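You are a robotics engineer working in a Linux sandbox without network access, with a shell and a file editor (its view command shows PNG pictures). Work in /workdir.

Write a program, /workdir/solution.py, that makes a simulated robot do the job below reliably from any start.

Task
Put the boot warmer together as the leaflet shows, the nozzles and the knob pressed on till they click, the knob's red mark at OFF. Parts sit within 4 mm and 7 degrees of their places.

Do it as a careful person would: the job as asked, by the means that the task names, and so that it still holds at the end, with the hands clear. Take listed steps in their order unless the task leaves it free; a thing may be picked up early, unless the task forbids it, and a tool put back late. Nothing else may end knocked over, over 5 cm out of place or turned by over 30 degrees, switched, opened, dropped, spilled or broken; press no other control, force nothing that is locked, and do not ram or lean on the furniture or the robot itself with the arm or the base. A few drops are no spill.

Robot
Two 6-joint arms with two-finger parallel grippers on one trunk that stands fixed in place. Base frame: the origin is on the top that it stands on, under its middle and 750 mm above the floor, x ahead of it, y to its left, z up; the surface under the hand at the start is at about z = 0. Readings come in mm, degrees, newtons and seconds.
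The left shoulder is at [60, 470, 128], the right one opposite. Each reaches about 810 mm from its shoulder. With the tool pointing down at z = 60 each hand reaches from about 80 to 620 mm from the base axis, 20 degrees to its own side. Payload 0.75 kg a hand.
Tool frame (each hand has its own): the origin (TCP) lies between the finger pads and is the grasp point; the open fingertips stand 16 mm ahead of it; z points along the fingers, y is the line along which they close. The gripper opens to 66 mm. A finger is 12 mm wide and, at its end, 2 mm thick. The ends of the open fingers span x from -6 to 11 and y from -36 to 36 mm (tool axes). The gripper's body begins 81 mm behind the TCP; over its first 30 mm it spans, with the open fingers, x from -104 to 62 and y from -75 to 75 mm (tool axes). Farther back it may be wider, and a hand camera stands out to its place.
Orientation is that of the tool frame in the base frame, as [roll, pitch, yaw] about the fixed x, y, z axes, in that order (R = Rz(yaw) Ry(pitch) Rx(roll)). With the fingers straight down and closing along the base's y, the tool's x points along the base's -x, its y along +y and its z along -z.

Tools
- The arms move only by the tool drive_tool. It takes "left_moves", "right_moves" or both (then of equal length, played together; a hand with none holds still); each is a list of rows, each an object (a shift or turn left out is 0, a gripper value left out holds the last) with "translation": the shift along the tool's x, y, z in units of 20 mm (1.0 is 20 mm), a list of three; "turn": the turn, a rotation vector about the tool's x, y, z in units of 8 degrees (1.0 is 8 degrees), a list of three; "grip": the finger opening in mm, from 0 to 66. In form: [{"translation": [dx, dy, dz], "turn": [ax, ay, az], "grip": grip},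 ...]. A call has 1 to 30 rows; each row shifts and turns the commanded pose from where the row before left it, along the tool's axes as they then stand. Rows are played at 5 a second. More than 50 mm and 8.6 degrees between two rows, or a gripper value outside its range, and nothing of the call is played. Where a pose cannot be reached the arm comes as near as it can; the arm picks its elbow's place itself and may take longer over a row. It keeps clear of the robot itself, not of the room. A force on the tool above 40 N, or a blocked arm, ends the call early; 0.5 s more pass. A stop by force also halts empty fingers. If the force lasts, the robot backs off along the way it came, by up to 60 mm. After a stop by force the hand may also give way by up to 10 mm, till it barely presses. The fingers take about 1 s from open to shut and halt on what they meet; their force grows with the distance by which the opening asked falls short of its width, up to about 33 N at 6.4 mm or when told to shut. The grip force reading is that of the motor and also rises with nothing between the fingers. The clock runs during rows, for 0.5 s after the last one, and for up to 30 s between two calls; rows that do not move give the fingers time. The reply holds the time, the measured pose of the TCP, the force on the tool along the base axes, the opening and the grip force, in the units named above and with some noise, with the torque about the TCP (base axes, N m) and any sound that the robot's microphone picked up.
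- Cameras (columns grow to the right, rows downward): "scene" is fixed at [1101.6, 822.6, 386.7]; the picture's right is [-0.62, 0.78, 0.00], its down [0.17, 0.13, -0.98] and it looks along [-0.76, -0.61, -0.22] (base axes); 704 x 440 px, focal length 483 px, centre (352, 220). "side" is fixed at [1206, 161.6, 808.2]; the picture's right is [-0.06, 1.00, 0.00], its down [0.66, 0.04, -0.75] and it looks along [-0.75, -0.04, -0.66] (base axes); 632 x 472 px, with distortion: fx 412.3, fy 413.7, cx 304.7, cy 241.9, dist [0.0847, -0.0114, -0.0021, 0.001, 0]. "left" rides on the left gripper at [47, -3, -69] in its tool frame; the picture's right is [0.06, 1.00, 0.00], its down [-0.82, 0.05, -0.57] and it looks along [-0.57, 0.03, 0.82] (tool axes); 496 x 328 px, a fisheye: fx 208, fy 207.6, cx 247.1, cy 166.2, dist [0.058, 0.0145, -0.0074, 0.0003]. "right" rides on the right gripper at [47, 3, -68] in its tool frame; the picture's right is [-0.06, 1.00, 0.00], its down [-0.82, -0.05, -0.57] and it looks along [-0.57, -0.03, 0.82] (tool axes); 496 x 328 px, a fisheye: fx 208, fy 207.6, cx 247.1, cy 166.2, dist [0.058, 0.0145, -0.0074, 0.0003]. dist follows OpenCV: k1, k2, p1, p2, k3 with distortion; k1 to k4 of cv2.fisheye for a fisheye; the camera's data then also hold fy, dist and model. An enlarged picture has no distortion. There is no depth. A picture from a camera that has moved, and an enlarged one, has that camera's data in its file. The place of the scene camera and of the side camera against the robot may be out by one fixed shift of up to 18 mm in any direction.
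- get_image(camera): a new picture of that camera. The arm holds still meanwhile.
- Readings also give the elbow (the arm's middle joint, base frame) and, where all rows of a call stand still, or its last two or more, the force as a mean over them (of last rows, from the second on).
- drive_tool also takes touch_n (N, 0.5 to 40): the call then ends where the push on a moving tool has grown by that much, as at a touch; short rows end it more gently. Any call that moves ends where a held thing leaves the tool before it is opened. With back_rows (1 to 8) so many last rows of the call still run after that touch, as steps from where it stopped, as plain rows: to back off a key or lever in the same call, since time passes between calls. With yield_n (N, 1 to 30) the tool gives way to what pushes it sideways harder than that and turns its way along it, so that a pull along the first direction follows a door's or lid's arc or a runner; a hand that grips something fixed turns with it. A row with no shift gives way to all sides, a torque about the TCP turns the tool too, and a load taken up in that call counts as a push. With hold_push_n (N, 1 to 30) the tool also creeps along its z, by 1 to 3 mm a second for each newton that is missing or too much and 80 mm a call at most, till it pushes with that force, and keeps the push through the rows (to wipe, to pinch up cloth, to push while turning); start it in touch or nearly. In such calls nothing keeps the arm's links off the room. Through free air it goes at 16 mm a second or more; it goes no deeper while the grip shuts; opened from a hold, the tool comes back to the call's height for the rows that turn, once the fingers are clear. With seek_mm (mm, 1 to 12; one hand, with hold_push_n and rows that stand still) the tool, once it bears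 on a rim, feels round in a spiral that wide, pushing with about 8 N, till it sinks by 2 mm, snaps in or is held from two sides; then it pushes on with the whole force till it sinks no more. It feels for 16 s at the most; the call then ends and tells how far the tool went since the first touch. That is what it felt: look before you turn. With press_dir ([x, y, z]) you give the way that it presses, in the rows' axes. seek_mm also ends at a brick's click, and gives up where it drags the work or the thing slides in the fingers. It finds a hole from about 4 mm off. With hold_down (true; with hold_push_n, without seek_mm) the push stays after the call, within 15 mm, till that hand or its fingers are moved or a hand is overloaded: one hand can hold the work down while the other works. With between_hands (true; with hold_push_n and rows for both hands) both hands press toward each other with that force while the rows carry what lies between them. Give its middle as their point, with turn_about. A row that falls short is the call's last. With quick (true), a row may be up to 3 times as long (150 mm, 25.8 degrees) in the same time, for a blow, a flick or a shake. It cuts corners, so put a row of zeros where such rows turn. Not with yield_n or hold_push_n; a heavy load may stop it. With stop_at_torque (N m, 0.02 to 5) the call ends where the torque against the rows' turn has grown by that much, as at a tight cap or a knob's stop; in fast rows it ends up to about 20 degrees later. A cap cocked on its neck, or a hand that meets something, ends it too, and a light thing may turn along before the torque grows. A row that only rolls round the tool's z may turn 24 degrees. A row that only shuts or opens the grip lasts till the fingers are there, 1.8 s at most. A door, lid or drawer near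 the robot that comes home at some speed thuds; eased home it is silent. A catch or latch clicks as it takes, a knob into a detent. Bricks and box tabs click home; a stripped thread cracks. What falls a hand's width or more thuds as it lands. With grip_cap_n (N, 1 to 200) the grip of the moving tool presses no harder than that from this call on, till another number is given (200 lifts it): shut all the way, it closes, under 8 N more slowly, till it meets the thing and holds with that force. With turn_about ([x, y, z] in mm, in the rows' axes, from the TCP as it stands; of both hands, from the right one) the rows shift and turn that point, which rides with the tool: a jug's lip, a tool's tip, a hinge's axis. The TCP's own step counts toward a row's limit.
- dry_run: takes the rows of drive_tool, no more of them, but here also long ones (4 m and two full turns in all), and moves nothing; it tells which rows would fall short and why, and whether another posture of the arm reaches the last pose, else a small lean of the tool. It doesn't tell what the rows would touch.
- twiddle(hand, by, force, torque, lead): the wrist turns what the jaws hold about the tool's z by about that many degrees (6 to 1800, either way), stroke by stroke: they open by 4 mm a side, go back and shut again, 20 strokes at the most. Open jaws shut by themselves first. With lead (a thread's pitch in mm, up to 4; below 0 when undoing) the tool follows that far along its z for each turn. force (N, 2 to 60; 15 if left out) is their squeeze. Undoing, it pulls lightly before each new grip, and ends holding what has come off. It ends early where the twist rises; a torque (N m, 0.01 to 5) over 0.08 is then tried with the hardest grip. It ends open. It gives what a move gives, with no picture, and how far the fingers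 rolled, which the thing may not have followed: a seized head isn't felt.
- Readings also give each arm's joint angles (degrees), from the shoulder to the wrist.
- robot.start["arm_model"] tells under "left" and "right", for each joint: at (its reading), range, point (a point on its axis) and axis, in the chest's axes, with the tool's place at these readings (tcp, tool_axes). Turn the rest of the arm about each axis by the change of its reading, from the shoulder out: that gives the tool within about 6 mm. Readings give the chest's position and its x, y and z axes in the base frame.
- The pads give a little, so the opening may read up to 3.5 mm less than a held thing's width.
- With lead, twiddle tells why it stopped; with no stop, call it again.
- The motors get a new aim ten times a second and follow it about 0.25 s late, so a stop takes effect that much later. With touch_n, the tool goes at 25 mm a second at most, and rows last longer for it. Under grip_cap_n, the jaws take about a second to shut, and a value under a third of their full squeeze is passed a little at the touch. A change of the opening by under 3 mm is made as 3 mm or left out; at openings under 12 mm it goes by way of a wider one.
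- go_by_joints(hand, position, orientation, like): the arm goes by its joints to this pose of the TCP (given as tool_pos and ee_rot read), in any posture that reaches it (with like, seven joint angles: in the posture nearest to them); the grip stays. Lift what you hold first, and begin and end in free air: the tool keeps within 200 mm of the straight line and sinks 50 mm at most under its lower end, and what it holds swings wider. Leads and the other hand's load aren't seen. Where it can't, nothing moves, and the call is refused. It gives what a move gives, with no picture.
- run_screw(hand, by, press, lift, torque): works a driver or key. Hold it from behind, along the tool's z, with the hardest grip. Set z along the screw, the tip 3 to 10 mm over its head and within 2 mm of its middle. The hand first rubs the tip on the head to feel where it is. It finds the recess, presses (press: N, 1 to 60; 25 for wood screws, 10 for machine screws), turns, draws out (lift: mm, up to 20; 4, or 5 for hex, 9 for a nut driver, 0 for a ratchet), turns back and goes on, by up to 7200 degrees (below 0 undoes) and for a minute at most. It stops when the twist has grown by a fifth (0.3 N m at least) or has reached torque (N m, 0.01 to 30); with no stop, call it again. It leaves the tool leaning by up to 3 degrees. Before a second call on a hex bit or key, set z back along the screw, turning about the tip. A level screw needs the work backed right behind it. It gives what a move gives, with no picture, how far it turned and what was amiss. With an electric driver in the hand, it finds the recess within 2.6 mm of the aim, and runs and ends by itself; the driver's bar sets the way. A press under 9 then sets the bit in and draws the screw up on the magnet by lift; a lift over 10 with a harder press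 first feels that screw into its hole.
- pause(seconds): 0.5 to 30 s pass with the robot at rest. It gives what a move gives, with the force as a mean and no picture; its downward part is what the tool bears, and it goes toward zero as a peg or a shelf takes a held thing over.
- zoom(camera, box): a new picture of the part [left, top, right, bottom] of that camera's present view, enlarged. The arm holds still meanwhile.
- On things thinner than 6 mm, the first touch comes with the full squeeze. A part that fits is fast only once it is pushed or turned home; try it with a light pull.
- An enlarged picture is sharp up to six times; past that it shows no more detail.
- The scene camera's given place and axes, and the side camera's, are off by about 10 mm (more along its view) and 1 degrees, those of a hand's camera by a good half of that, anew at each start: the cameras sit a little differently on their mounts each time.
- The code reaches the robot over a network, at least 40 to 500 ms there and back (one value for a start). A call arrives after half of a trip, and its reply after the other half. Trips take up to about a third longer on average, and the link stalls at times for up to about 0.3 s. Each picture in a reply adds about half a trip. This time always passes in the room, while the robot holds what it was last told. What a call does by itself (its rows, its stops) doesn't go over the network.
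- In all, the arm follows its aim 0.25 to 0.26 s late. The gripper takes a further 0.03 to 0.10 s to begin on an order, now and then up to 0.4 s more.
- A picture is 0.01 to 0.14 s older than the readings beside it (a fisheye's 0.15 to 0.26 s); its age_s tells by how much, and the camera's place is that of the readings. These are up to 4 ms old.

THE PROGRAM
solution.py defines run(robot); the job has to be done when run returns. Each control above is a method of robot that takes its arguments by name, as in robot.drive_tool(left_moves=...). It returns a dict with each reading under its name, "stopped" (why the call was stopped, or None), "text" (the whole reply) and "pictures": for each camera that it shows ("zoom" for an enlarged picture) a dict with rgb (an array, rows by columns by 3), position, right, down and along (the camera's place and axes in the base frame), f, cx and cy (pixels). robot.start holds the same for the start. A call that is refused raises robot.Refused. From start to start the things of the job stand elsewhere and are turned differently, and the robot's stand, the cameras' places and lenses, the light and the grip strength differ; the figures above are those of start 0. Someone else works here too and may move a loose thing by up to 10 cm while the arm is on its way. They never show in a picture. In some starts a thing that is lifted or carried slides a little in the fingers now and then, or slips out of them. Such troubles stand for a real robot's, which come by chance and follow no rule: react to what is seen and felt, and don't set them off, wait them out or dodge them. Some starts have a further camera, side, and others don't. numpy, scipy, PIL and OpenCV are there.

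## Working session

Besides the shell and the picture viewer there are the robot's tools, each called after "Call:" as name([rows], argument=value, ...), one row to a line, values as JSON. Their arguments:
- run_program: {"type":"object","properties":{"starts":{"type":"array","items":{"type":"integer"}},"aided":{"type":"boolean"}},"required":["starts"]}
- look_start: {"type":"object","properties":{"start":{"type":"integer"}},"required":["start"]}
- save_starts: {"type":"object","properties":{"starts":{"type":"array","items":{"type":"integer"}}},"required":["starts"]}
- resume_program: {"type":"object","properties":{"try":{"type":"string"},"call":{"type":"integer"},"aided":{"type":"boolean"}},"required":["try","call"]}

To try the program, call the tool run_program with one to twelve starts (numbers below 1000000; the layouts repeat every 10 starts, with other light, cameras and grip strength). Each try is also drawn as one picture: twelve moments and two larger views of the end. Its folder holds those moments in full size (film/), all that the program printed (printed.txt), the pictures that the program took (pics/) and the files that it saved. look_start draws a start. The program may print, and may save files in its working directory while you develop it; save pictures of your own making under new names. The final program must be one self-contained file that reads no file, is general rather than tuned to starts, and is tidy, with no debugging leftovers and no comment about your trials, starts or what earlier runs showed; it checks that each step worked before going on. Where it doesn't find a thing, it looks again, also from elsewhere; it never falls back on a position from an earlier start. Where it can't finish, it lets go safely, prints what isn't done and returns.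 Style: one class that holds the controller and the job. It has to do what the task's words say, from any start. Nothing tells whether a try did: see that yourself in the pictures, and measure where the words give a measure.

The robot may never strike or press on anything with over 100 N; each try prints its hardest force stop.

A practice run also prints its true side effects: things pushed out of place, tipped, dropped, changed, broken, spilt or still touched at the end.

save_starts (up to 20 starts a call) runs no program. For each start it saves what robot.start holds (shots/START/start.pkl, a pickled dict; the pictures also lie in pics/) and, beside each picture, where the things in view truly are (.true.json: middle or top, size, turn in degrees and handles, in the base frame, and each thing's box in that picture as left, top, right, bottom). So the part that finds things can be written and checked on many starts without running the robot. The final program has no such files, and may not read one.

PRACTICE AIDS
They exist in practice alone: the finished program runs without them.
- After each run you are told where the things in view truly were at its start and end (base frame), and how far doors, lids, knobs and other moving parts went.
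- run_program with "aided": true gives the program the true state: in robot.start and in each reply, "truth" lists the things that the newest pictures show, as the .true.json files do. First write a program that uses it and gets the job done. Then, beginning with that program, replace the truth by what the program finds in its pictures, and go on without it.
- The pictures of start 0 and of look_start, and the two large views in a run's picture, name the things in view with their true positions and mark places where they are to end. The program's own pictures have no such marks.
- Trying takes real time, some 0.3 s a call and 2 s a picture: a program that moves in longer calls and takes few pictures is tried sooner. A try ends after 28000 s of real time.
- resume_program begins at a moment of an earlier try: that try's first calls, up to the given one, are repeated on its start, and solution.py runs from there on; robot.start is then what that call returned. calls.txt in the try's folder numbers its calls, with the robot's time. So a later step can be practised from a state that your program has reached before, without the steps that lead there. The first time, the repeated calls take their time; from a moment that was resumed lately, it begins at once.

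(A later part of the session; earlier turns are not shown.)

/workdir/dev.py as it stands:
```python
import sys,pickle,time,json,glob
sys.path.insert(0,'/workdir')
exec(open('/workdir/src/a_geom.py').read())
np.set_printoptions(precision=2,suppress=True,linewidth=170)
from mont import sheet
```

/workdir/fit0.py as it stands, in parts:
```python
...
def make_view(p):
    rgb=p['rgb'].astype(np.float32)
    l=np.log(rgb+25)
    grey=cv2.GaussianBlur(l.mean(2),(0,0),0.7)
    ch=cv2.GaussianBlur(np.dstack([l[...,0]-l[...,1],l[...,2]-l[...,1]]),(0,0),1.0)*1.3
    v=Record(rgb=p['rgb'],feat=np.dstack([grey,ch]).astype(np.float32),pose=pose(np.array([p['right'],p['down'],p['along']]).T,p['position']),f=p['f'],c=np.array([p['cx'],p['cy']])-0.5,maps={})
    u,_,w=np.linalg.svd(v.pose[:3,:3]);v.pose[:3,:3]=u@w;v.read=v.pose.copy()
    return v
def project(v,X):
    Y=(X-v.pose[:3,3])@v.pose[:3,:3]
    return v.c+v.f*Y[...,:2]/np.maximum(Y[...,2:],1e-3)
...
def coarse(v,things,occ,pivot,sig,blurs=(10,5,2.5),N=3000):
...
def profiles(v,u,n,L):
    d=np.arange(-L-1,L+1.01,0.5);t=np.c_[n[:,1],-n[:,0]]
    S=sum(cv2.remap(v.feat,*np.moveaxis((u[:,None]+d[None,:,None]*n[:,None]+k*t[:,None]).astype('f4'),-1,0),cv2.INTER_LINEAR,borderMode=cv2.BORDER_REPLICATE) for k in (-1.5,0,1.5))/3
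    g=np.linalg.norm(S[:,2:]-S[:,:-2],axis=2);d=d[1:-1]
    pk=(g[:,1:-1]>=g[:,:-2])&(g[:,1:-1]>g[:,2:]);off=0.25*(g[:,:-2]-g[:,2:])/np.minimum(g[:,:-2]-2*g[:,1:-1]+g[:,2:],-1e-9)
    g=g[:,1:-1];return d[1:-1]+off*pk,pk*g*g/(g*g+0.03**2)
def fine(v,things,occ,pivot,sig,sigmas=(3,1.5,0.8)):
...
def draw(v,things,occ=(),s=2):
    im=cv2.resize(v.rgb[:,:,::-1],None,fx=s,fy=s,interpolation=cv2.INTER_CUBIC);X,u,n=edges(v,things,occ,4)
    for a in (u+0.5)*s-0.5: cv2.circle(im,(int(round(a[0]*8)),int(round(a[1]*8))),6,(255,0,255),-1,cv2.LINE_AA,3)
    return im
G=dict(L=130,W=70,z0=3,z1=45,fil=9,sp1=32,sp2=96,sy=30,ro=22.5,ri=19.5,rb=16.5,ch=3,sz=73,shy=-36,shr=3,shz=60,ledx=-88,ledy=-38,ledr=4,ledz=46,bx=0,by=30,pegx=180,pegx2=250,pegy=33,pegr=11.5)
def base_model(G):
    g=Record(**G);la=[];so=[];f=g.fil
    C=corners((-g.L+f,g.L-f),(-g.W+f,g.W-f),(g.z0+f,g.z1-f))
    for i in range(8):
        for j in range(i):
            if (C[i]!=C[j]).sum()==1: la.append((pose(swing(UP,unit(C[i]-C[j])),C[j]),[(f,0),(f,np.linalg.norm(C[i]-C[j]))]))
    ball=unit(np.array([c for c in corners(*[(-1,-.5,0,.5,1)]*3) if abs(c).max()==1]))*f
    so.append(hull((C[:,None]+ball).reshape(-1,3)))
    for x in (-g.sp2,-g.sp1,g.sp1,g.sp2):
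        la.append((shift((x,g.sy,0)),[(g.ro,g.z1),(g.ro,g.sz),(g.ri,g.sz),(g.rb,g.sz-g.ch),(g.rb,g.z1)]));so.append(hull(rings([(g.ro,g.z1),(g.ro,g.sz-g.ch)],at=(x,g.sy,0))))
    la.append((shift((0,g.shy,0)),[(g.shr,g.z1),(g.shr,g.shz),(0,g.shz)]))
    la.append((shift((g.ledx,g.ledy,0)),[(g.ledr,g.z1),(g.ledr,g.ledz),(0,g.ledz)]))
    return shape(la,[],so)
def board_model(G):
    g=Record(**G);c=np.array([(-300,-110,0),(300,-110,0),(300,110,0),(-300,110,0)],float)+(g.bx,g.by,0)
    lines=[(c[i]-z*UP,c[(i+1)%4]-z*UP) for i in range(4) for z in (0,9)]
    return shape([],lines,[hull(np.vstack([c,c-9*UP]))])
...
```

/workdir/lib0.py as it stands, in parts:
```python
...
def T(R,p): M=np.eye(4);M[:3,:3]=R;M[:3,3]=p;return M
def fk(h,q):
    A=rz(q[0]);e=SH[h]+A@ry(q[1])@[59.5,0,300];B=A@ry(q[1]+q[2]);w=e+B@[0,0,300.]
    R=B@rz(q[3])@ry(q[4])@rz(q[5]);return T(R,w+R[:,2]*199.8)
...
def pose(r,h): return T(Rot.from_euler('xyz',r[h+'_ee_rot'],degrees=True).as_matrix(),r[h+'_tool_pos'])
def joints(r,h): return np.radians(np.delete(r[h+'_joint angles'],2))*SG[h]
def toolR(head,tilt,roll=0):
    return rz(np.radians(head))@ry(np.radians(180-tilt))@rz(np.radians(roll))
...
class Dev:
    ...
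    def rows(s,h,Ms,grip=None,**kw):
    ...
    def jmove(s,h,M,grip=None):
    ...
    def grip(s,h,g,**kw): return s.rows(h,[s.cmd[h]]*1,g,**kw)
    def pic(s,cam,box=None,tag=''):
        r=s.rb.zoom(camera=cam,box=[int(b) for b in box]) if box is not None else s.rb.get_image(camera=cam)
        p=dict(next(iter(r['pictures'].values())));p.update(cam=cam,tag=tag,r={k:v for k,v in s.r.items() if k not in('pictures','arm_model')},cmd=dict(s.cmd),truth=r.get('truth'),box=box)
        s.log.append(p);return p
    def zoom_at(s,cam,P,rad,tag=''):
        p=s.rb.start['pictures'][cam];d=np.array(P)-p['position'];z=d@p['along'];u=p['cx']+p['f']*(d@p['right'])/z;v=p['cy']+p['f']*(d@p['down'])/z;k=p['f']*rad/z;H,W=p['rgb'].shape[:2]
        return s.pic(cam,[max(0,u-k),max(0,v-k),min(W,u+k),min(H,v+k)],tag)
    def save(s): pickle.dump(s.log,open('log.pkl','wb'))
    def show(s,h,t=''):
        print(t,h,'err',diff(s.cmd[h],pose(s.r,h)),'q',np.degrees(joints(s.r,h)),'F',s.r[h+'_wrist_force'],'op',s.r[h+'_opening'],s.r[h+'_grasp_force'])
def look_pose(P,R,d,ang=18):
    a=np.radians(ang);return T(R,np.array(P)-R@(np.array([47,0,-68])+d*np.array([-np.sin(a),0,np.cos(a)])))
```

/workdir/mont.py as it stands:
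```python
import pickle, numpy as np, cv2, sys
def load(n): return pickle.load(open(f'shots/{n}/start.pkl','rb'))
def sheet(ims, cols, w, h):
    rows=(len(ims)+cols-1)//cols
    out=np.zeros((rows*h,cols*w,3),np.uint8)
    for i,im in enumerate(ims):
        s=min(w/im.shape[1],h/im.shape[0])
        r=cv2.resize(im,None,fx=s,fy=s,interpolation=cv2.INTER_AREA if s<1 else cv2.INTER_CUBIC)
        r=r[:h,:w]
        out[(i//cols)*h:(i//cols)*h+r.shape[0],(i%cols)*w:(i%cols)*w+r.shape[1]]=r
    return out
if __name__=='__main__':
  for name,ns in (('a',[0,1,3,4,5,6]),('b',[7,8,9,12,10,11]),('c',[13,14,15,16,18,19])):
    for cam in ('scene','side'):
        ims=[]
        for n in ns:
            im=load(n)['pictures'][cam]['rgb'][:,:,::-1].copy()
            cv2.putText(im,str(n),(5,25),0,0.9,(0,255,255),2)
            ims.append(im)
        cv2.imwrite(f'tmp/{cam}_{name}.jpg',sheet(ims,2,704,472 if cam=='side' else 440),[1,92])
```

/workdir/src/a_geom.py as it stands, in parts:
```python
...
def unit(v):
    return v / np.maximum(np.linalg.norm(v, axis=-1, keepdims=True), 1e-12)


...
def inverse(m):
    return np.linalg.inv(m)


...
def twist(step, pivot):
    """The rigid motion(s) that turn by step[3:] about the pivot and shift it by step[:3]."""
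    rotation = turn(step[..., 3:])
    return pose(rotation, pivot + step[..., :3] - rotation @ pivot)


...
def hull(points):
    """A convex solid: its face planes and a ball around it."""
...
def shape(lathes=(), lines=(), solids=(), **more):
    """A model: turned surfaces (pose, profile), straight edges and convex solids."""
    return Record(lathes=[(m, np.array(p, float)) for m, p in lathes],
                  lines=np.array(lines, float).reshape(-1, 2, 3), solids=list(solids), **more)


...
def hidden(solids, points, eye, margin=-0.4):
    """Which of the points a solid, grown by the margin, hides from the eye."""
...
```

```bash
cd /workdir; cat > e2.py <<'E'
def run(robot):
    d=Dev(robot);P=np.array([430,65,60.])
    for c in ('scene','side'):
        d.zoom_at(c,P,260,'base')
    d.jmove('left',T(toolR(-10,0),[400,480,330]))
    for name,X,r in (('tube',(546,204,62),70),('ltube',(595,253,92),100),('mit',(601,148,46),55),('boot',(655,202,43),55),('knob',(383,251,10),40),('lboot',(160,-173,24),55),('lmit',(356,-132,28),55),('lshort',(276,160,18),70)):
        for c in ('scene','side'): d.zoom_at(c,X,r,name)
    C=robot.start['pictures']['scene']['position']
    G=np.array([400,-130,260.]);hd=np.degrees(np.arctan2(*(C-G)[1::-1]))
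    for roll,gs in ((0,(66,33,0)),(90,(66,)),(180,(66,))):
        d.jmove('right',T(toolR(hd,0,roll),G));
        for g in gs:
            d.grip('right',g);d.rows('right',[d.cmd['right']]*2);d.show('right',str(g))
            d.zoom_at('scene',G+[0,0,45],95,f'grip{roll}_{g}')
            if roll==0:
                d.pic('right',None,f'fing{g}');d.pic('right',[130,110,370,320],f'fing{g}')
        d.zoom_at('scene',G+[0,0,130],190,f'arm{roll}')
    d.jmove('right',T(toolR(50,0,90),G))
    for h,name,X,views in (('right','lboot',(160,-173,24),[(70,0,0,230)]),('right','lmit',(356,-132,28),[(50,10,0,200),(50,10,120,200)]),
        ('left','knob',(383,251,10),[(-40,0,100,230),(-40,0,170,200)]),('left','mit',(610,190,60),[(-30,30,170,300),(-30,40,0,330)])):
        for hd,ti,ro,dist in views:
            M=look_pose(X,toolR(hd,ti,ro),dist);M[2,3]=max(M[2,3],215 if name in('lboot','mit') else 0)
            if d.jmove(h,M) is None: continue
            d.show(h,name);d.pic(h,None,name);d.pic(h,[140,5,354,200],name);d.pic(h,[197,50,297,150],name)
    for g in (66,40,0):
        d.grip('left',g);d.rows('left',[d.cmd['left']]*2);d.show('left',str(g));d.pic('left',[130,110,370,320],f'fing{g}')
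    d.save()
E
cat lib0.py e2.py > solution.py
```

```text
(no output)
```

Call:
run_program(starts=[8], aided=true)

```text
start 8: the program ran to its end; ended at 97 s after 78 calls; force stops 0; side effects: none; picture: runs/005_start8/film.png
truly, at the start (base frame, mm): long air tube middle [221.0, -249.0, 83.0], turned -109.0 degrees; short air tube middle [276.0, 160.0, 18.0], turned -132.0 degrees; short air tube middle [546.0, 204.0, 62.0], turned 45.0 degrees; long air tube middle [595.0, 253.0, 92.0], turned 45.0 degrees; boot nozzle middle [160.0, -173.0, 24.0], turned -134.0 degrees; mitten nozzle middle [356.0, -132.0, 28.0], turned 25.0 degrees; mitten nozzle middle [601.0, 148.0, 46.0], turned 45.0 degrees; boot nozzle middle [655.0, 202.0, 43.0], turned 45.0 degrees; timer knob middle [383.0, 251.0, 10.0], turned -123.0 degrees; empty cider bottle middle [85.0, 792.0, 200.0], turned -45.0 degrees; empty drink can middle [148.0, 912.0, 111.0], turned -23.0 degrees; boot warmer base middle [442.0, 53.0, 46.0], turned 45.0 degrees; warmer parts board middle [421.0, 74.0, 15.0], turned 45.0 degrees; empty drink can middle [141.0, 1018.0, 111.0], turned -67.0 degrees; yellow t-shirt middle [555.0, 599.0, 34.0], its own corners (two of the hem, then the upper outer ends) [[581.0, 663.0, 1.0], [578.0, 593.0, 1.0], [470.0, 528.0, 1.0], [510.0, 619.0, 1.0]], the middle of its top edge [529.0, 601.0, 64.0], 17% lying open; boot warmer leaflet middle [150.0, 260.0, 133.0], turned 35.0 degrees
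truly, at the end (base frame, mm): long air tube middle [221.0, -249.0, 83.0], turned -109.0 degrees; short air tube middle [276.0, 160.0, 18.0], turned -132.0 degrees; short air tube middle [546.0, 204.0, 62.0], turned 45.0 degrees; long air tube middle [595.0, 253.0, 92.0], turned 45.0 degrees; boot nozzle middle [160.0, -173.0, 24.0], turned -134.0 degrees; mitten nozzle middle [356.0, -132.0, 28.0], turned 25.0 degrees; mitten nozzle middle [601.0, 148.0, 46.0], turned 45.0 degrees; boot nozzle middle [655.0, 202.0, 43.0], turned 45.0 degrees; timer knob middle [383.0, 251.0, 10.0], turned -123.0 degrees; boot warmer base middle [442.0, 53.0, 46.0], turned 45.0 degrees; warmer parts board middle [421.0, 74.0, 15.0], turned 45.0 degrees; boot warmer leaflet middle [150.0, 260.0, 133.0], turned 35.0 degrees; yellow t-shirt middle [555.0, 599.0, 34.0], its own corners (two of the hem, then the upper outer ends) [[581.0, 663.0, 1.0], [578.0, 593.0, 1.0], [470.0, 528.0, 1.0], [510.0, 619.0, 1.0]], the middle of its top edge [529.0, 601.0, 64.0], 17% lying open
66 right err [-1.5   0.1   3.6   0.4  -0.15 -0.25] q [ 45.1  28.6  41.8   0.2 109.2  21.1] F [-4.1, -3.2, -3.0] op 66.0 0.0
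33 right err [-0.6  -0.1   3.9   0.36 -0.06  0.25] q [ 45.   28.8  41.4   0.2 109.5  20.5] F [-4.9, -4.5, -2.3] op 32.9 0.0
0 right err [ 0.4  -0.1   2.4   0.31 -0.19  0.15] q [ 44.9  28.9  41.6   0.1 109.2  20.5] F [1.5, 1.8, 1.9] op 0.0 24.9
66 right err [-0.2  -0.6   0.6   0.19  0.31  0.15] q [ 44.8  28.9  41.9   0.4 109.3 110.5] F [-1.1, -0.7, 0.2] op 65.5 0.1
66 right err [ 0.6  -0.3   0.3   0.18  0.08 -0.45] q [  44.8   28.9   42.     0.2  108.9 -158.9] F [-1.0, -1.4, -1.0] op 65.5 0.1
lboot right err [ 0.43  0.32 -1.1  -0.51 -0.24 -0.6 ] q [ 71.7 -12.7 106.6  -0.4  86.6   2.3] F [0.5, 2.7, 0.7] op 65.5 0.0
lmit right err [-3.29 -3.48  2.32 -0.06 -0.08  0.18] q [ 48.6   4.8 100.2   0.2  65.1  -1.7] F [-2.0, -3.2, -0.4] op 65.5 0.1
lmit right err [-1.32 -3.37  3.06  0.28 -0.13  0.2 ] q [ 50.3   8.6  94.2   0.1  66.9 119.9] F [-2.8, -2.3, 0.5] op 65.5 0.1
knob left err [ 0.36  1.43 -0.24  1.24 -0.39  0.21] q [-31.2   8.5  92.2   1.3  79.6 108.4] F [-0.2, 0.9, 1.3] op 66.0 0.1
no ik
no ik
mit left err [  1.03  -1.57 -11.5    1.9    1.08  -0.42] q [-24.2 -10.2 114.3  -4.9  38.    9.5] F [3.2, -1.0, 1.4] op 66.0 0.0
66 left err [  0.63  -1.07 -11.7    1.84   1.12  -0.48] q [-24.2 -10.3 114.5  -4.9  38.    9.5] F [2.8, -1.0, 1.7] op 66.0 0.1
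40 left err [  0.33  -0.97 -11.4    1.58   1.16  -0.17] q [-24.2 -10.4 114.6  -5.   37.9   9.2] F [1.9, -1.9, -0.2] op 40.0 0.1
0 left err [  0.63  -0.97 -11.1    1.48   0.99  -0.17] q [-24.2 -10.5 114.7  -5.1  37.6   9.2] F [2.7, -0.4, 0.4] op 0.0 24.9
```

```bash
cd /workdir; python3 - <<'E'
import pickle,cv2
from mont import sheet
L=pickle.load(open('runs/005_start8/log.pkl','rb'))
print([(i,p['cam'],p['tag'],round(p['f'])) for i,p in enumerate(L)])
ims=[]
for i,p in enumerate(L):
    if p['tag'] in('grip0_66','grip0_0','grip90_66','arm0','arm90','grip180_66'):
        im=p['rgb'][:,:,::-1]; im=(255*(im/255.)**0.6).astype('u1').copy(); cv2.putText(im,f"{i} {p['tag']}",(3,18),0,0.7,(0,255,255),2); ims.append(im)
cv2.imwrite('tmp/a.jpg',sheet(ims,2,704,440))
E
```

```text
[(0, 'scene', 'base', 854), (1, 'side', 'base', 1637), (2, 'scene', 'tube', 2787), (3, 'side', 'tube', 5710), (4, 'scene', 'ltube', 1810), (5, 'side', 'ltube', 3880), (6, 'scene', 'mit', 3416), (7, 'side', 'mit', 7036), (8, 'scene', 'boot', 3210), (9, 'side', 'boot', 6879), (10, 'scene', 'knob', 5725), (11, 'side', 'knob', 9984), (12, 'scene', 'lboot', 5166), (13, 'side', 'lboot', 8651), (14, 'scene', 'lmit', 4413), (15, 'side', 'lmit', 8173), (16, 'scene', 'lshort', 3652), (17, 'side', 'lshort', 6424), (18, 'scene', 'grip0_66', 2184), (19, 'right', 'fing66', 208), (20, 'right', 'fing66', 325), (21, 'scene', 'grip0_33', 2184), (22, 'right', 'fing33', 208), (23, 'right', 'fing33', 325), (24, 'scene', 'grip0_0', 2184), (25, 'right', 'fing0', 208), (26, 'right', 'fing0', 325), (27, 'scene', 'arm0', 1064), (28, 'scene', 'grip90_66', 2184), (29, 'scene', 'arm90', 1064), (30, 'scene', 'grip180_66', 2184), (31, 'scene', 'arm180', 1064), (32, 'right', 'lboot', 208), (33, 'right', 'lboot', 366), (34, 'right',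 'lboot', 910), (35, 'right', 'lmit', 208), (36, 'right', 'lmit', 366), (37, 'right', 'lmit', 910), (38, 'right', 'lmit', 208), (39, 'right', 'lmit', 366), (40, 'right', 'lmit', 910), (41, 'left', 'knob', 208), (42, 'left', 'knob', 366), (43, 'left', 'knob', 910), (44, 'left', 'mit', 208), (45, 'left', 'mit', 366), (46, 'left', 'mit', 910), (47, 'left', 'fing66', 325), (48, 'left', 'fing40', 325), (49, 'left', 'fing0', 325)]
```

View /workdir/tmp/a.jpg

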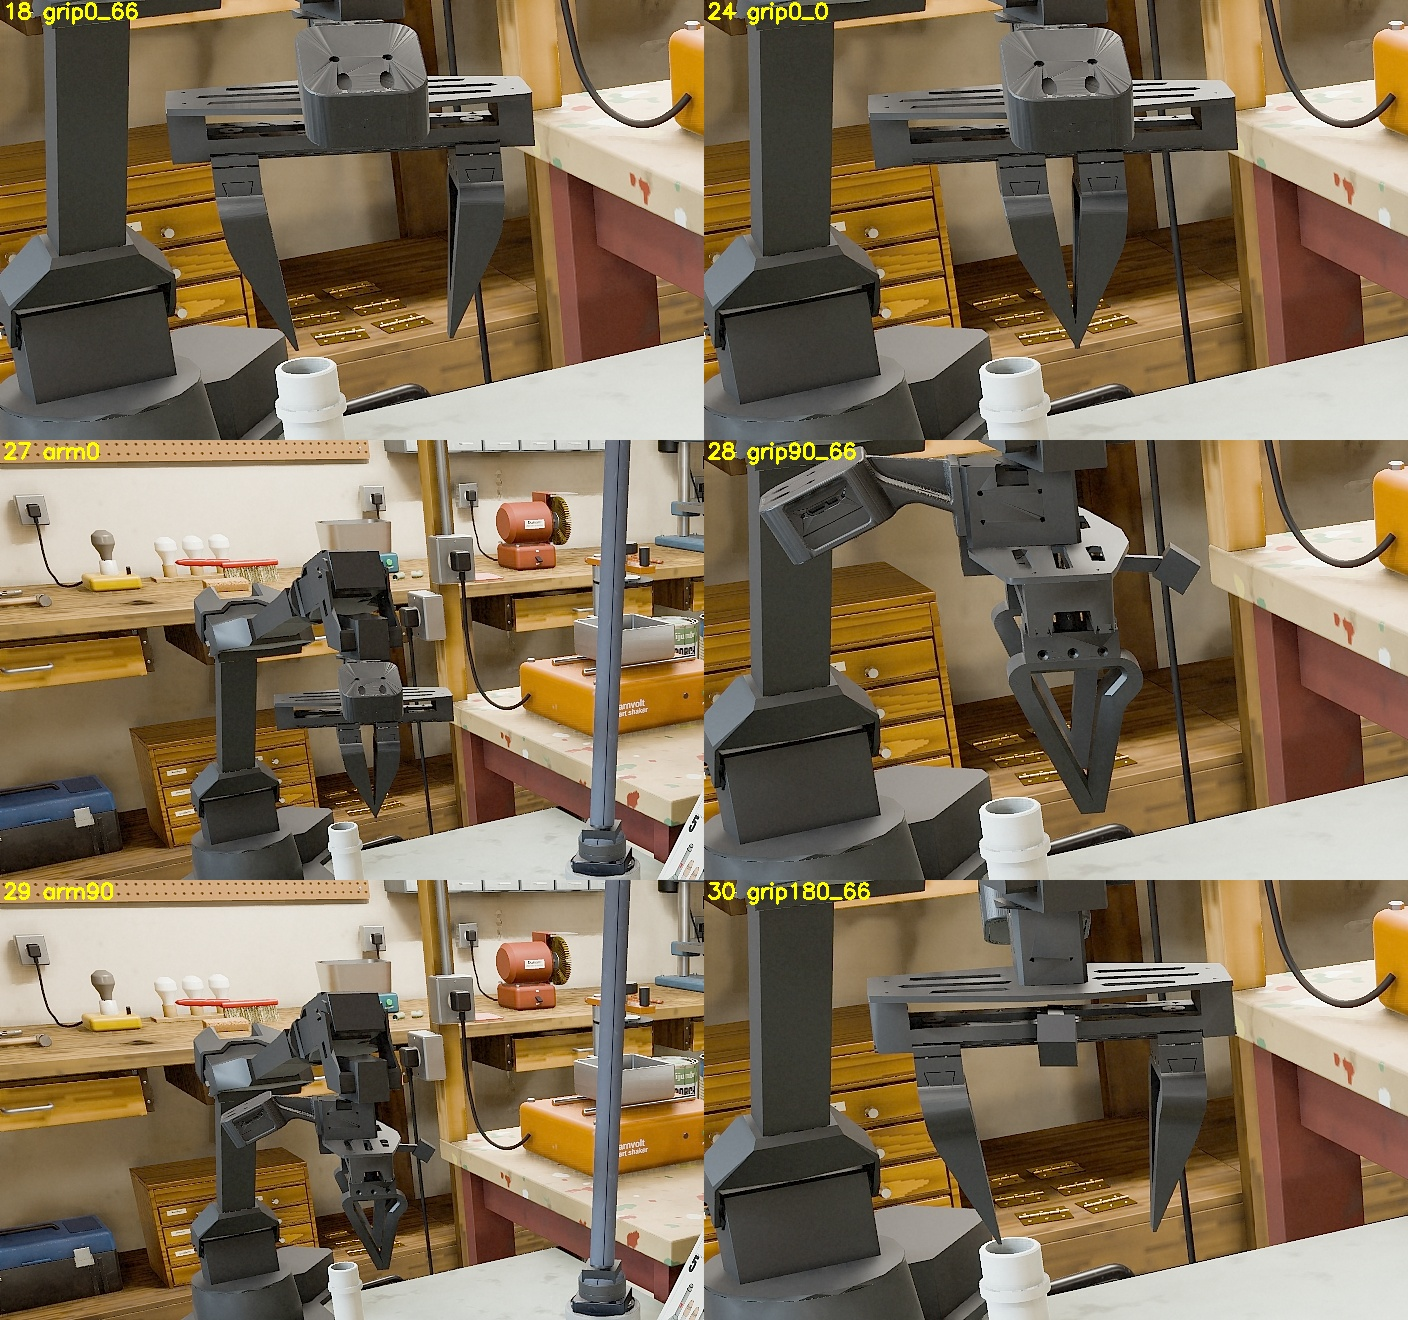

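```bash
cd /workdir; python3 - <<'E'
import re
s=open('fit0.py').read()
s=s.replace("""    l=np.log(rgb+25)
    grey=cv2.GaussianBlur(l.mean(2),(0,0),0.7)
    ch=cv2.GaussianBlur(np.dstack([l[...,0]-l[...,1],l[...,2]-l[...,1]]),(0,0),1.0)*1.3""","""    l=np.sqrt(rgb+40)/6
    grey=cv2.GaussianBlur(l.mean(2),(0,0),0.7)
    ch=cv2.GaussianBlur(np.dstack([l[...,0]-l[...,1],l[...,2]-l[...,1]]),(0,0),1.0)*1.3""")
s=s.replace("def base_model(G):","G.update(z1=48,fil=10,sy=28,ro=22.7,ri=18,rb=16.7,ch=4,shy=-38,shz=61.5,ledx=-85,ledy=-42,ledz=49.3)\ndef base_model(G):")
s=s.replace("(g.ri,g.sz),(g.rb,g.sz-g.ch),(g.rb,g.z1)]","(g.ri,g.sz),(g.ri-0.5,g.sz-3)]")
open('fit0.py','w').write(s)
E
cat > grip0.py <<'E'
from ba import *
import lib0
from scipy.optimize import least_squares
L=pickle.load(open('runs/005_start8/log.pkl','rb'))
th=[(base_model(G),B),(board_model(G),B)]
cal={'right':np.array([ 1.27,-0.11,0.06,-2.47,-1.23,-2.93,5.81,-1.94,-3.79,0.1,0.45,-0.02]),'left':np.array([0.3,-0.05,-0.33,-0.26,0.55,-2.9,6.5,-1.15,-5.25,0.35,0.13,-0.04])}
fixed={}
for i in (0,1):
    v=make_view(L[i]);eye=v.pose[:3,3].copy();D,sc=coarse(v,th,[],eye,np.r_[10,10,10,[1*DEG]*3]);v.pose=inverse(D)@v.pose
    D,r=fine(v,th,[],eye,np.r_[20,20,20,[5*DEG]*3],(3,1.5,1,0.8));v.pose=inverse(D)@v.pose;fixed[L[i]['cam']]=v.pose;print(gap(v.read,v.pose),r.score)
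def tool(i,h): return lib0.fk(h,lib0.joints(L[i]['r'],h)+cal[h][:6]*DEG)
def view(i):
    v=make_view(L[i]);h=L[i]['cam']
    if h in fixed: v.pose=fixed[h].copy()
    else:
        X0=inverse(lib0.pose(L[i]['r'],h))@v.read;v.pose=tool(i,h)@twist(np.r_[cal[h][6:9],cal[h][9:]*DEG],X0[:3,3])@X0
    return v
def boxlines(P):
    n=len(P)//4;P=np.array(P,float).reshape(n,4,3);o=[]
    for k in range(n):
        for j in range(4):
            if k in(0,n-1): o.append((P[k,j],P[k,(j+1)%4]))
            if k: o.append((P[k-1,j],P[k,j]))
    return o
def quad(x0,x1,y0,y1,z): return [(x0,y0,z),(x1,y0,z),(x1,y1,z),(x0,y1,z)]
F=dict(x0=-3.5,x1=8.5,y0=0,y1=2,z=16,a0=-25,a1=28,b0=4.5,b1=25,c=-44)
def finger(F,g,s):
    f=Record(**F);P=np.array(quad(f.x0,f.x1,f.y0,f.y1,f.z)+quad(f.a0,f.a1,f.b0,f.b1,f.c))+(0,g/2,0);P[:,1]*=s
    return shape([],boxlines(P),[hull(P)])
def body(g):
    o=[]
    for P in (quad(-19,19,-75,75,-81+14)+quad(-22,22,-75,75,-95),quad(-18,22,-15,15,-95)+quad(-18,22,-15,15,-132),quad(-104,-58,-22,22,-88)+quad(-104,-58,-22,22,-128),quad(40,62,-8,8,-66)+quad(40,62,-8,8,-88)):
        o.append(shape([],boxlines(P),[hull(P)]))
    return o
if __name__=='__main__':
    ims=[]
    for i in (18,28,20,26):
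        v=view(i);g=L[i]['r']['right_opening'];M=tool(i,'right')
        t=[(finger(F,g,s),M) for s in(1,-1)]+([(b,M) for b in body(g)] if i in(18,28) else [])
        v.rgb=(255*(v.rgb/255.)**0.6).astype('u1');ims.append(draw(v,t,s=2))
    cv2.imwrite('tmp/a.jpg',np.vstack([sheet([im[:,200:1200] for im in ims[:2]],2,780,690),sheet(ims[2:],2,780,700)]))
E
python3 grip0.py
```

```text
[16.97 10.29 -0.04  0.02  0.01  0.01] 0.7690226241916093
[10.75  3.15  3.27  0.01 -0.    0.01] 0.7628249768204868
```

View /workdir/tmp/a.jpg

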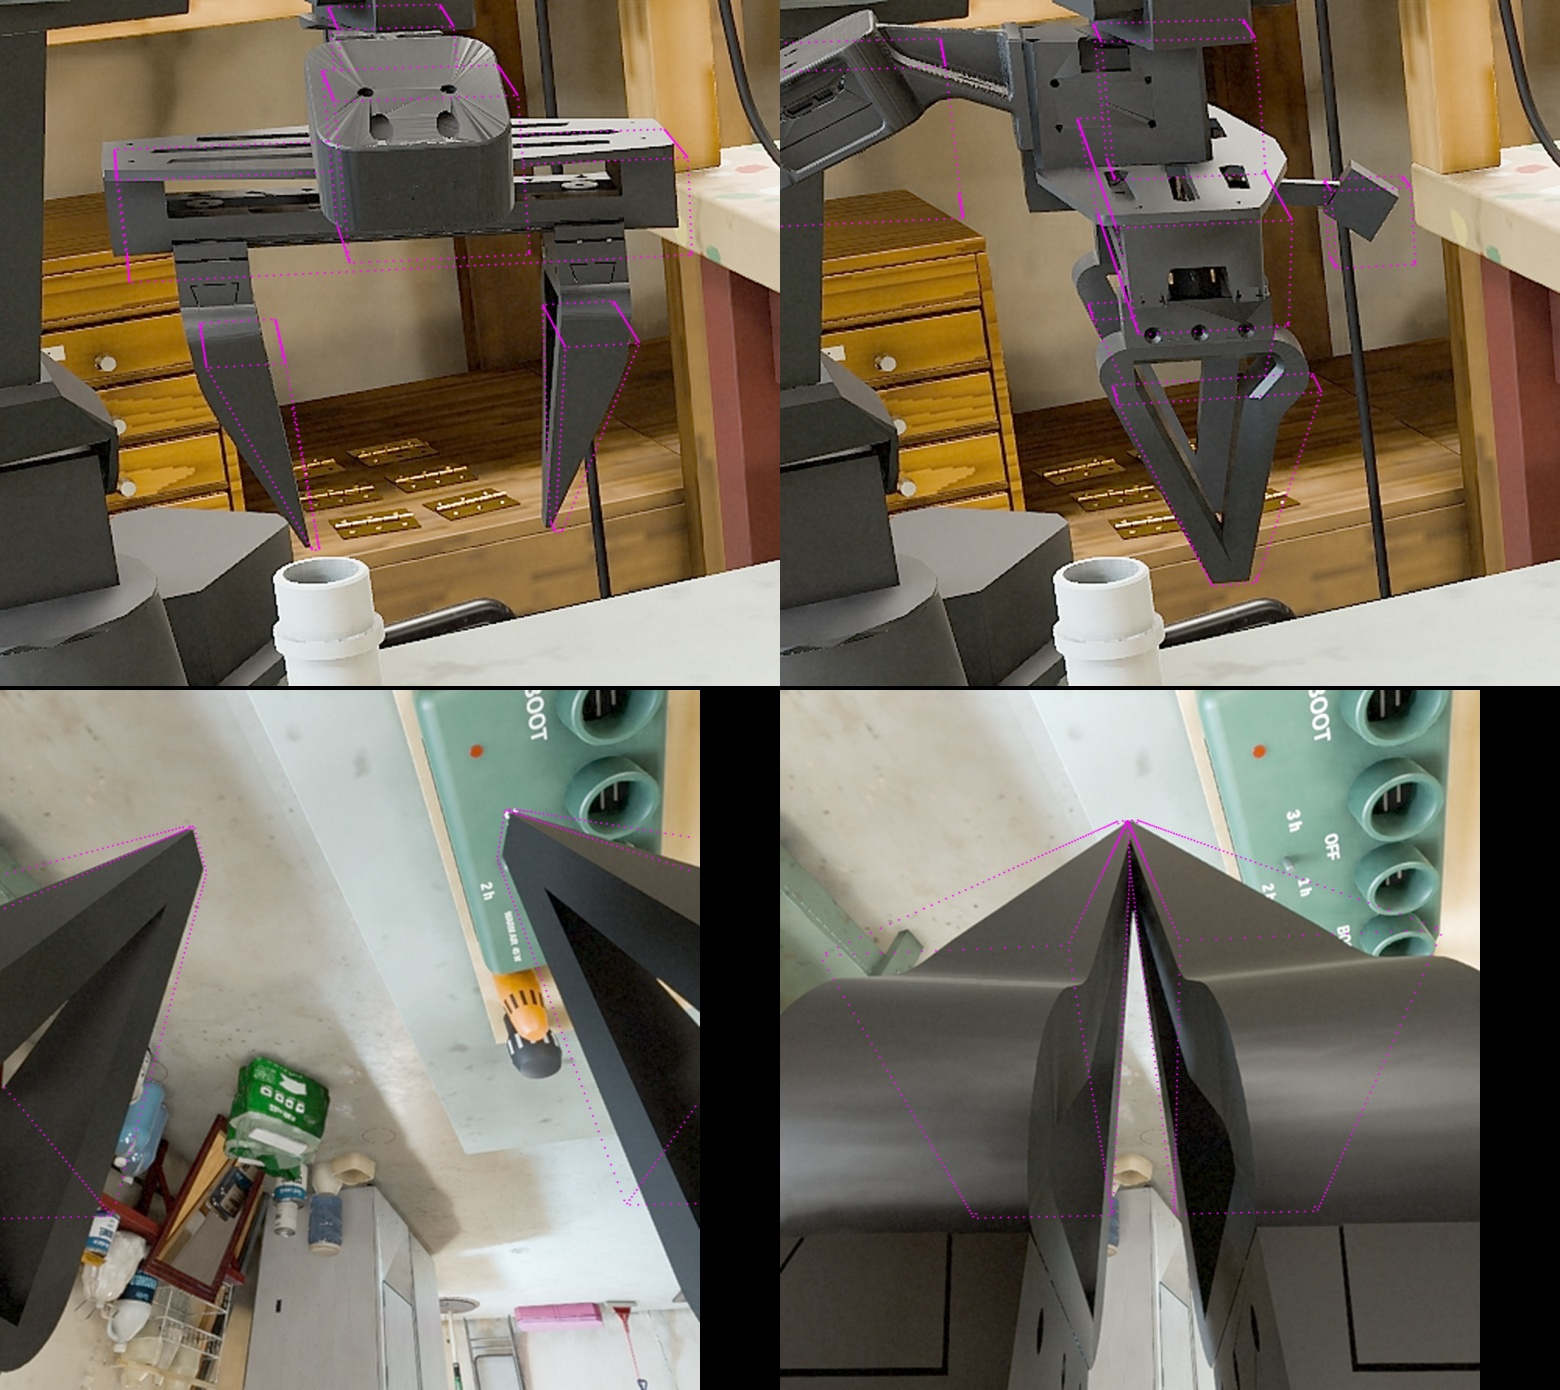

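```bash
cd /workdir; cat > grip1.py <<'E'
from grip0 import *
def flines(F,g):
    f=Record(**F);P=np.array(quad(f.x0,f.x1,f.y0,f.y1,f.z)+quad(f.a0,f.a1,f.b0,f.b1,f.c))+(0,g/2,0);out=[]
    for s in (1,-1):
        Q=P*(1,s,1)
        out.append(Q)
    return out
E_=[(0,1),(2,3),(0,4),(1,5),(2,6),(3,7)]
def pts(F,g):
    t=np.linspace(0.08,0.85,14)[:,None]
    return np.vstack([Q[a]+t*(Q[b]-Q[a]) for Q in flines(F,g) for a,b in E_]),np.vstack([np.tile(unit(Q[b]-Q[a]),(14,1)) for Q in flines(F,g) for a,b in E_])
F.update(a0=-27,a1=25.5,b0=5,b1=25,c=-48,y1=1)
I=[20,23,26,47,48,49,18,21,24,28,30];V={i:view(i) for i in I};H={i:('left' if i>40 else 'right') for i in I}
for i in I: V[i].pose=inverse(tool(i,H[i]))@V[i].pose;V[i].p0=V[i].pose.copy()
op={i:L[i]['r'][H[i]+'_opening'] for i in I};keys='x0 x1 y0 y1 a0 a1 b0 b1'.split()
slot={i:(0 if i in(20,23,26) else 1 if i>40 else 2 if i in (18,21,24) else 3 if i==28 else 4) for i in I}
x=np.zeros(8+30);x[:8]=[F[k] for k in keys];x0=x.copy()
sg=np.r_[[.7,.7,.5,1,4,4,4,4],np.tile(np.r_[1,1,1,[.3*DEG]*3],2),np.tile(np.r_[3,3,3,[.3*DEG]*3],3)]
def setx(x):
    for i in I: V[i].pose=twist(x[8+6*slot[i]:14+6*slot[i]],V[i].p0[:3,3] if slot[i]<2 else np.zeros(3))@V[i].p0
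    return {**F,**dict(zip(keys,x[:8]))}
for s in (6,5,4,3,2,1.5,1,1):
    Fx=setx(x);obs={}
    for i in I:
        v=V[i];X,Tn=pts(Fx,op[i]);u=project(v,X);t=unit(project(v,X+.1*Tn)-u);n=np.c_[-t[:,1],t[:,0]]
        hs=[hull(Q) for Q in flines(Fx,op[i])];eye=v.pose[:3,3]
        beyond=X+unit(X-eye)*60
        sil=~hidden(hs,beyond,eye,-0.15)&(u>3).all(1)&(u<np.array(v.rgb.shape[1::-1])-4).all(1)
        d,w=profiles(v,u,n,int(3*s+2));p=w**4*np.exp(-0.5*(d/s)**2);tot=p.sum(1);m=(p*d).sum(1)/(tot+1e-9);obs[i]=(u,n,m,np.sqrt(tot/(tot+.15))*sil/s)
    def res(x):
        Fx=setx(x);return np.concatenate([(((project(V[i],pts(Fx,op[i])[0])-obs[i][0])*obs[i][1]).sum(1)-obs[i][2])*obs[i][3] for i in I]+[(x-x0)/sg])
    r=least_squares(res,x,x_scale=sg,loss='soft_l1');x=r.x
print(dict(zip(keys,x[:8].round(2))),r.cost);print(x[8:].reshape(-1,6)/np.r_[1,1,1,[DEG]*3]);F=setx(x)
print(V[20].pose,V[47].pose)
ims=[]
for i in (18,28,23,47):
    v=V[i];t=[(finger(F,op[i],s),np.eye(4)) for s in(1,-1)]
    if i in(18,28):
        for z in range(-140,21,20): t.append((shape([],[((-110,0,z),(70,0,z)) if i==28 else ((0,-80,z),(0,80,z))]),np.eye(4)))
        for z in range(-100,81,20): t.append((shape([],[((z,0,-140),(z,0,20)) if i==28 else ((0,z,-140),(0,z,20))]),np.eye(4)))
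    v.rgb=(255*(v.rgb/255.)**0.6).astype('u1');ims.append(draw(v,t,s=2))
cv2.imwrite('tmp/a.jpg',np.vstack([sheet([im[:,60:1160] for im in ims[:2]],2,780,630),sheet([im[:600] for im in ims[2:]],2,780,480)]))
E
python3 grip1.py
```

```text
[16.97 10.29 -0.04  0.02  0.01  0.01] 0.7690226241916093
[10.75  3.15  3.27  0.01 -0.    0.01] 0.7628249768204868
{'x0': np.float64(-1.87), 'x1': np.float64(8.34), 'y0': np.float64(-0.02), 'y1': np.float64(0.9), 'a0': np.float64(-25.68), 'a1': np.float64(21.38), 'b0': np.float64(6.63), 'b1': np.float64(29.06)} 96.53436382110937
[[-0.83 -0.53  1.94  0.01  0.05 -0.21]
 [-0.41 -1.14  0.52 -0.41  0.04 -0.38]
 [ 4.14  2.52  0.9   0.57 -0.04 -0.3 ]
 [ 1.43  0.25  0.17  0.02 -0.31 -0.67]
 [-5.1  -2.13  1.02 -0.69  0.09  0.03]]
[[ -0.06  -0.82  -0.57  51.61]
 [  1.    -0.04  -0.03   0.53]
 [  0.    -0.57   0.82 -69.88]
 [  0.     0.     0.     1.  ]] [[  0.07  -0.82  -0.57  53.36]
 [  1.     0.05   0.04  -4.81]
 [ -0.    -0.57   0.82 -73.64]
 [  0.     0.     0.     1.  ]]
```

View /workdir/tmp/a.jpg

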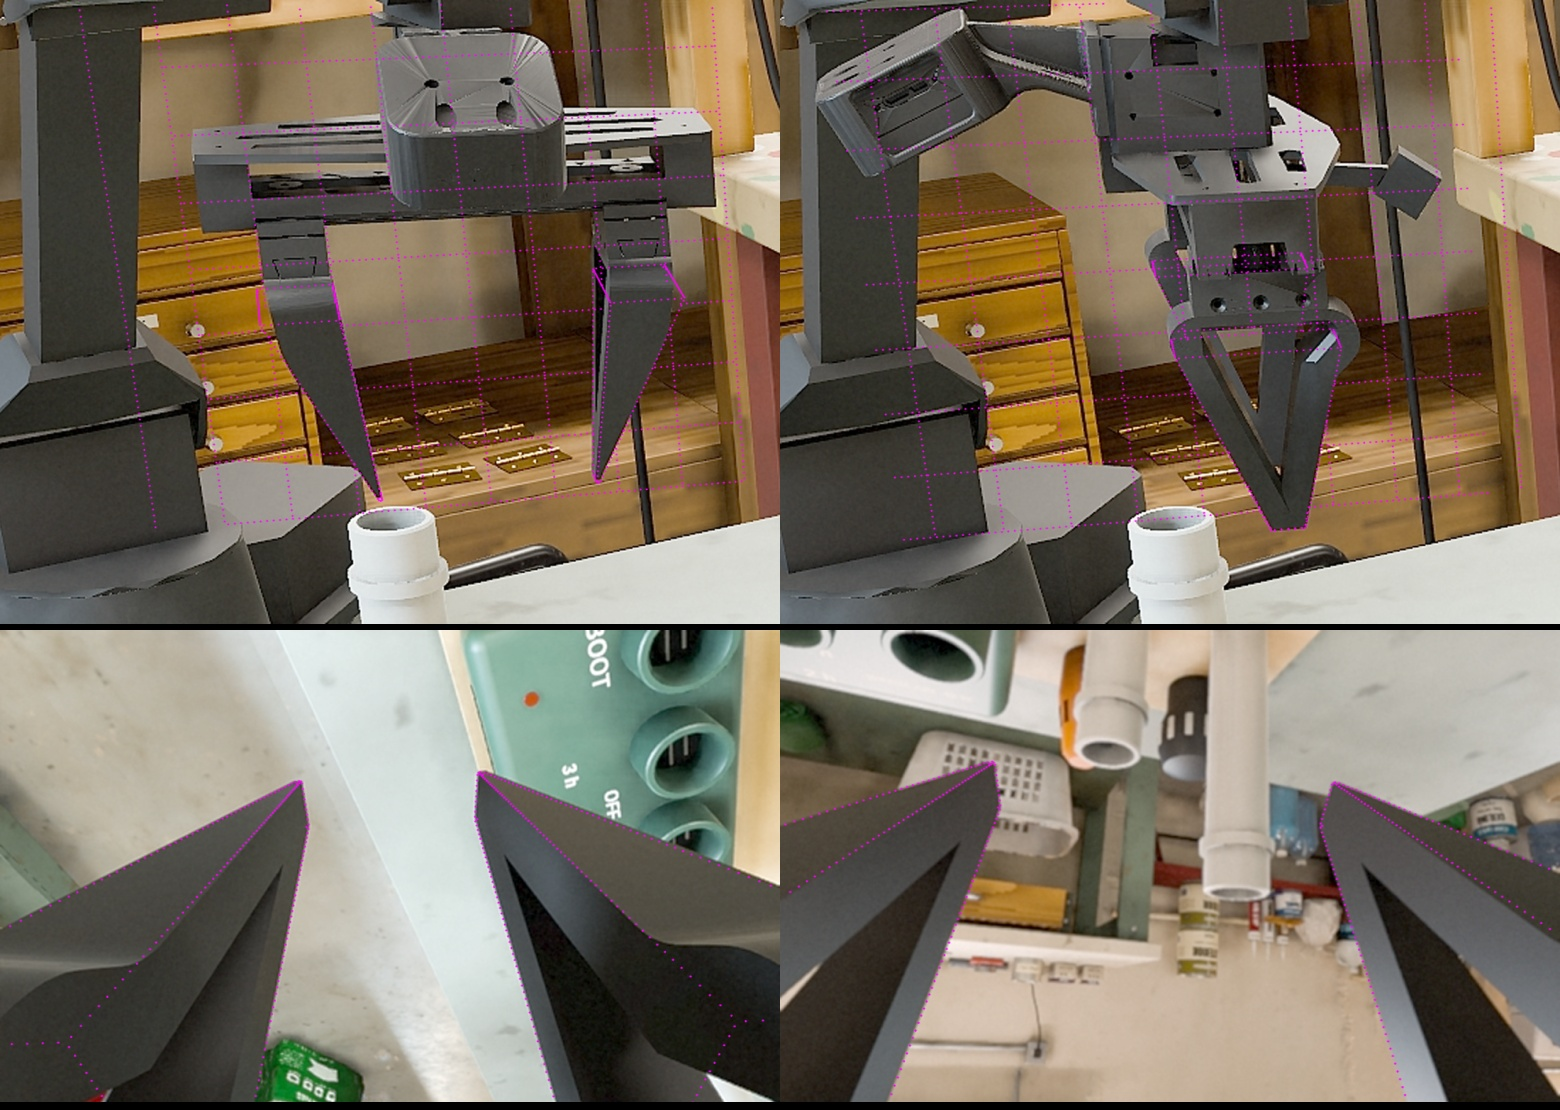

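```bash
cd /workdir; python3 - <<'E'
import pickle,cv2
from mont import sheet
L=pickle.load(open('runs/005_start8/log.pkl','rb'))
ims=[]
for i in (2,6,8,10,12,14,34,37,43):
    im=L[i]['rgb'][:,:,::-1]; w=im.shape[1];h=im.shape[0]; im=im[:,(w-h)//2:(w+h)//2].copy(); cv2.putText(im,f"{i} {L[i]['tag']}",(3,18),0,0.7,(0,255,255),2); ims.append(im)
cv2.imwrite('tmp/a.jpg',sheet(ims,3,440,440))
E
```

```text
(no output)
```

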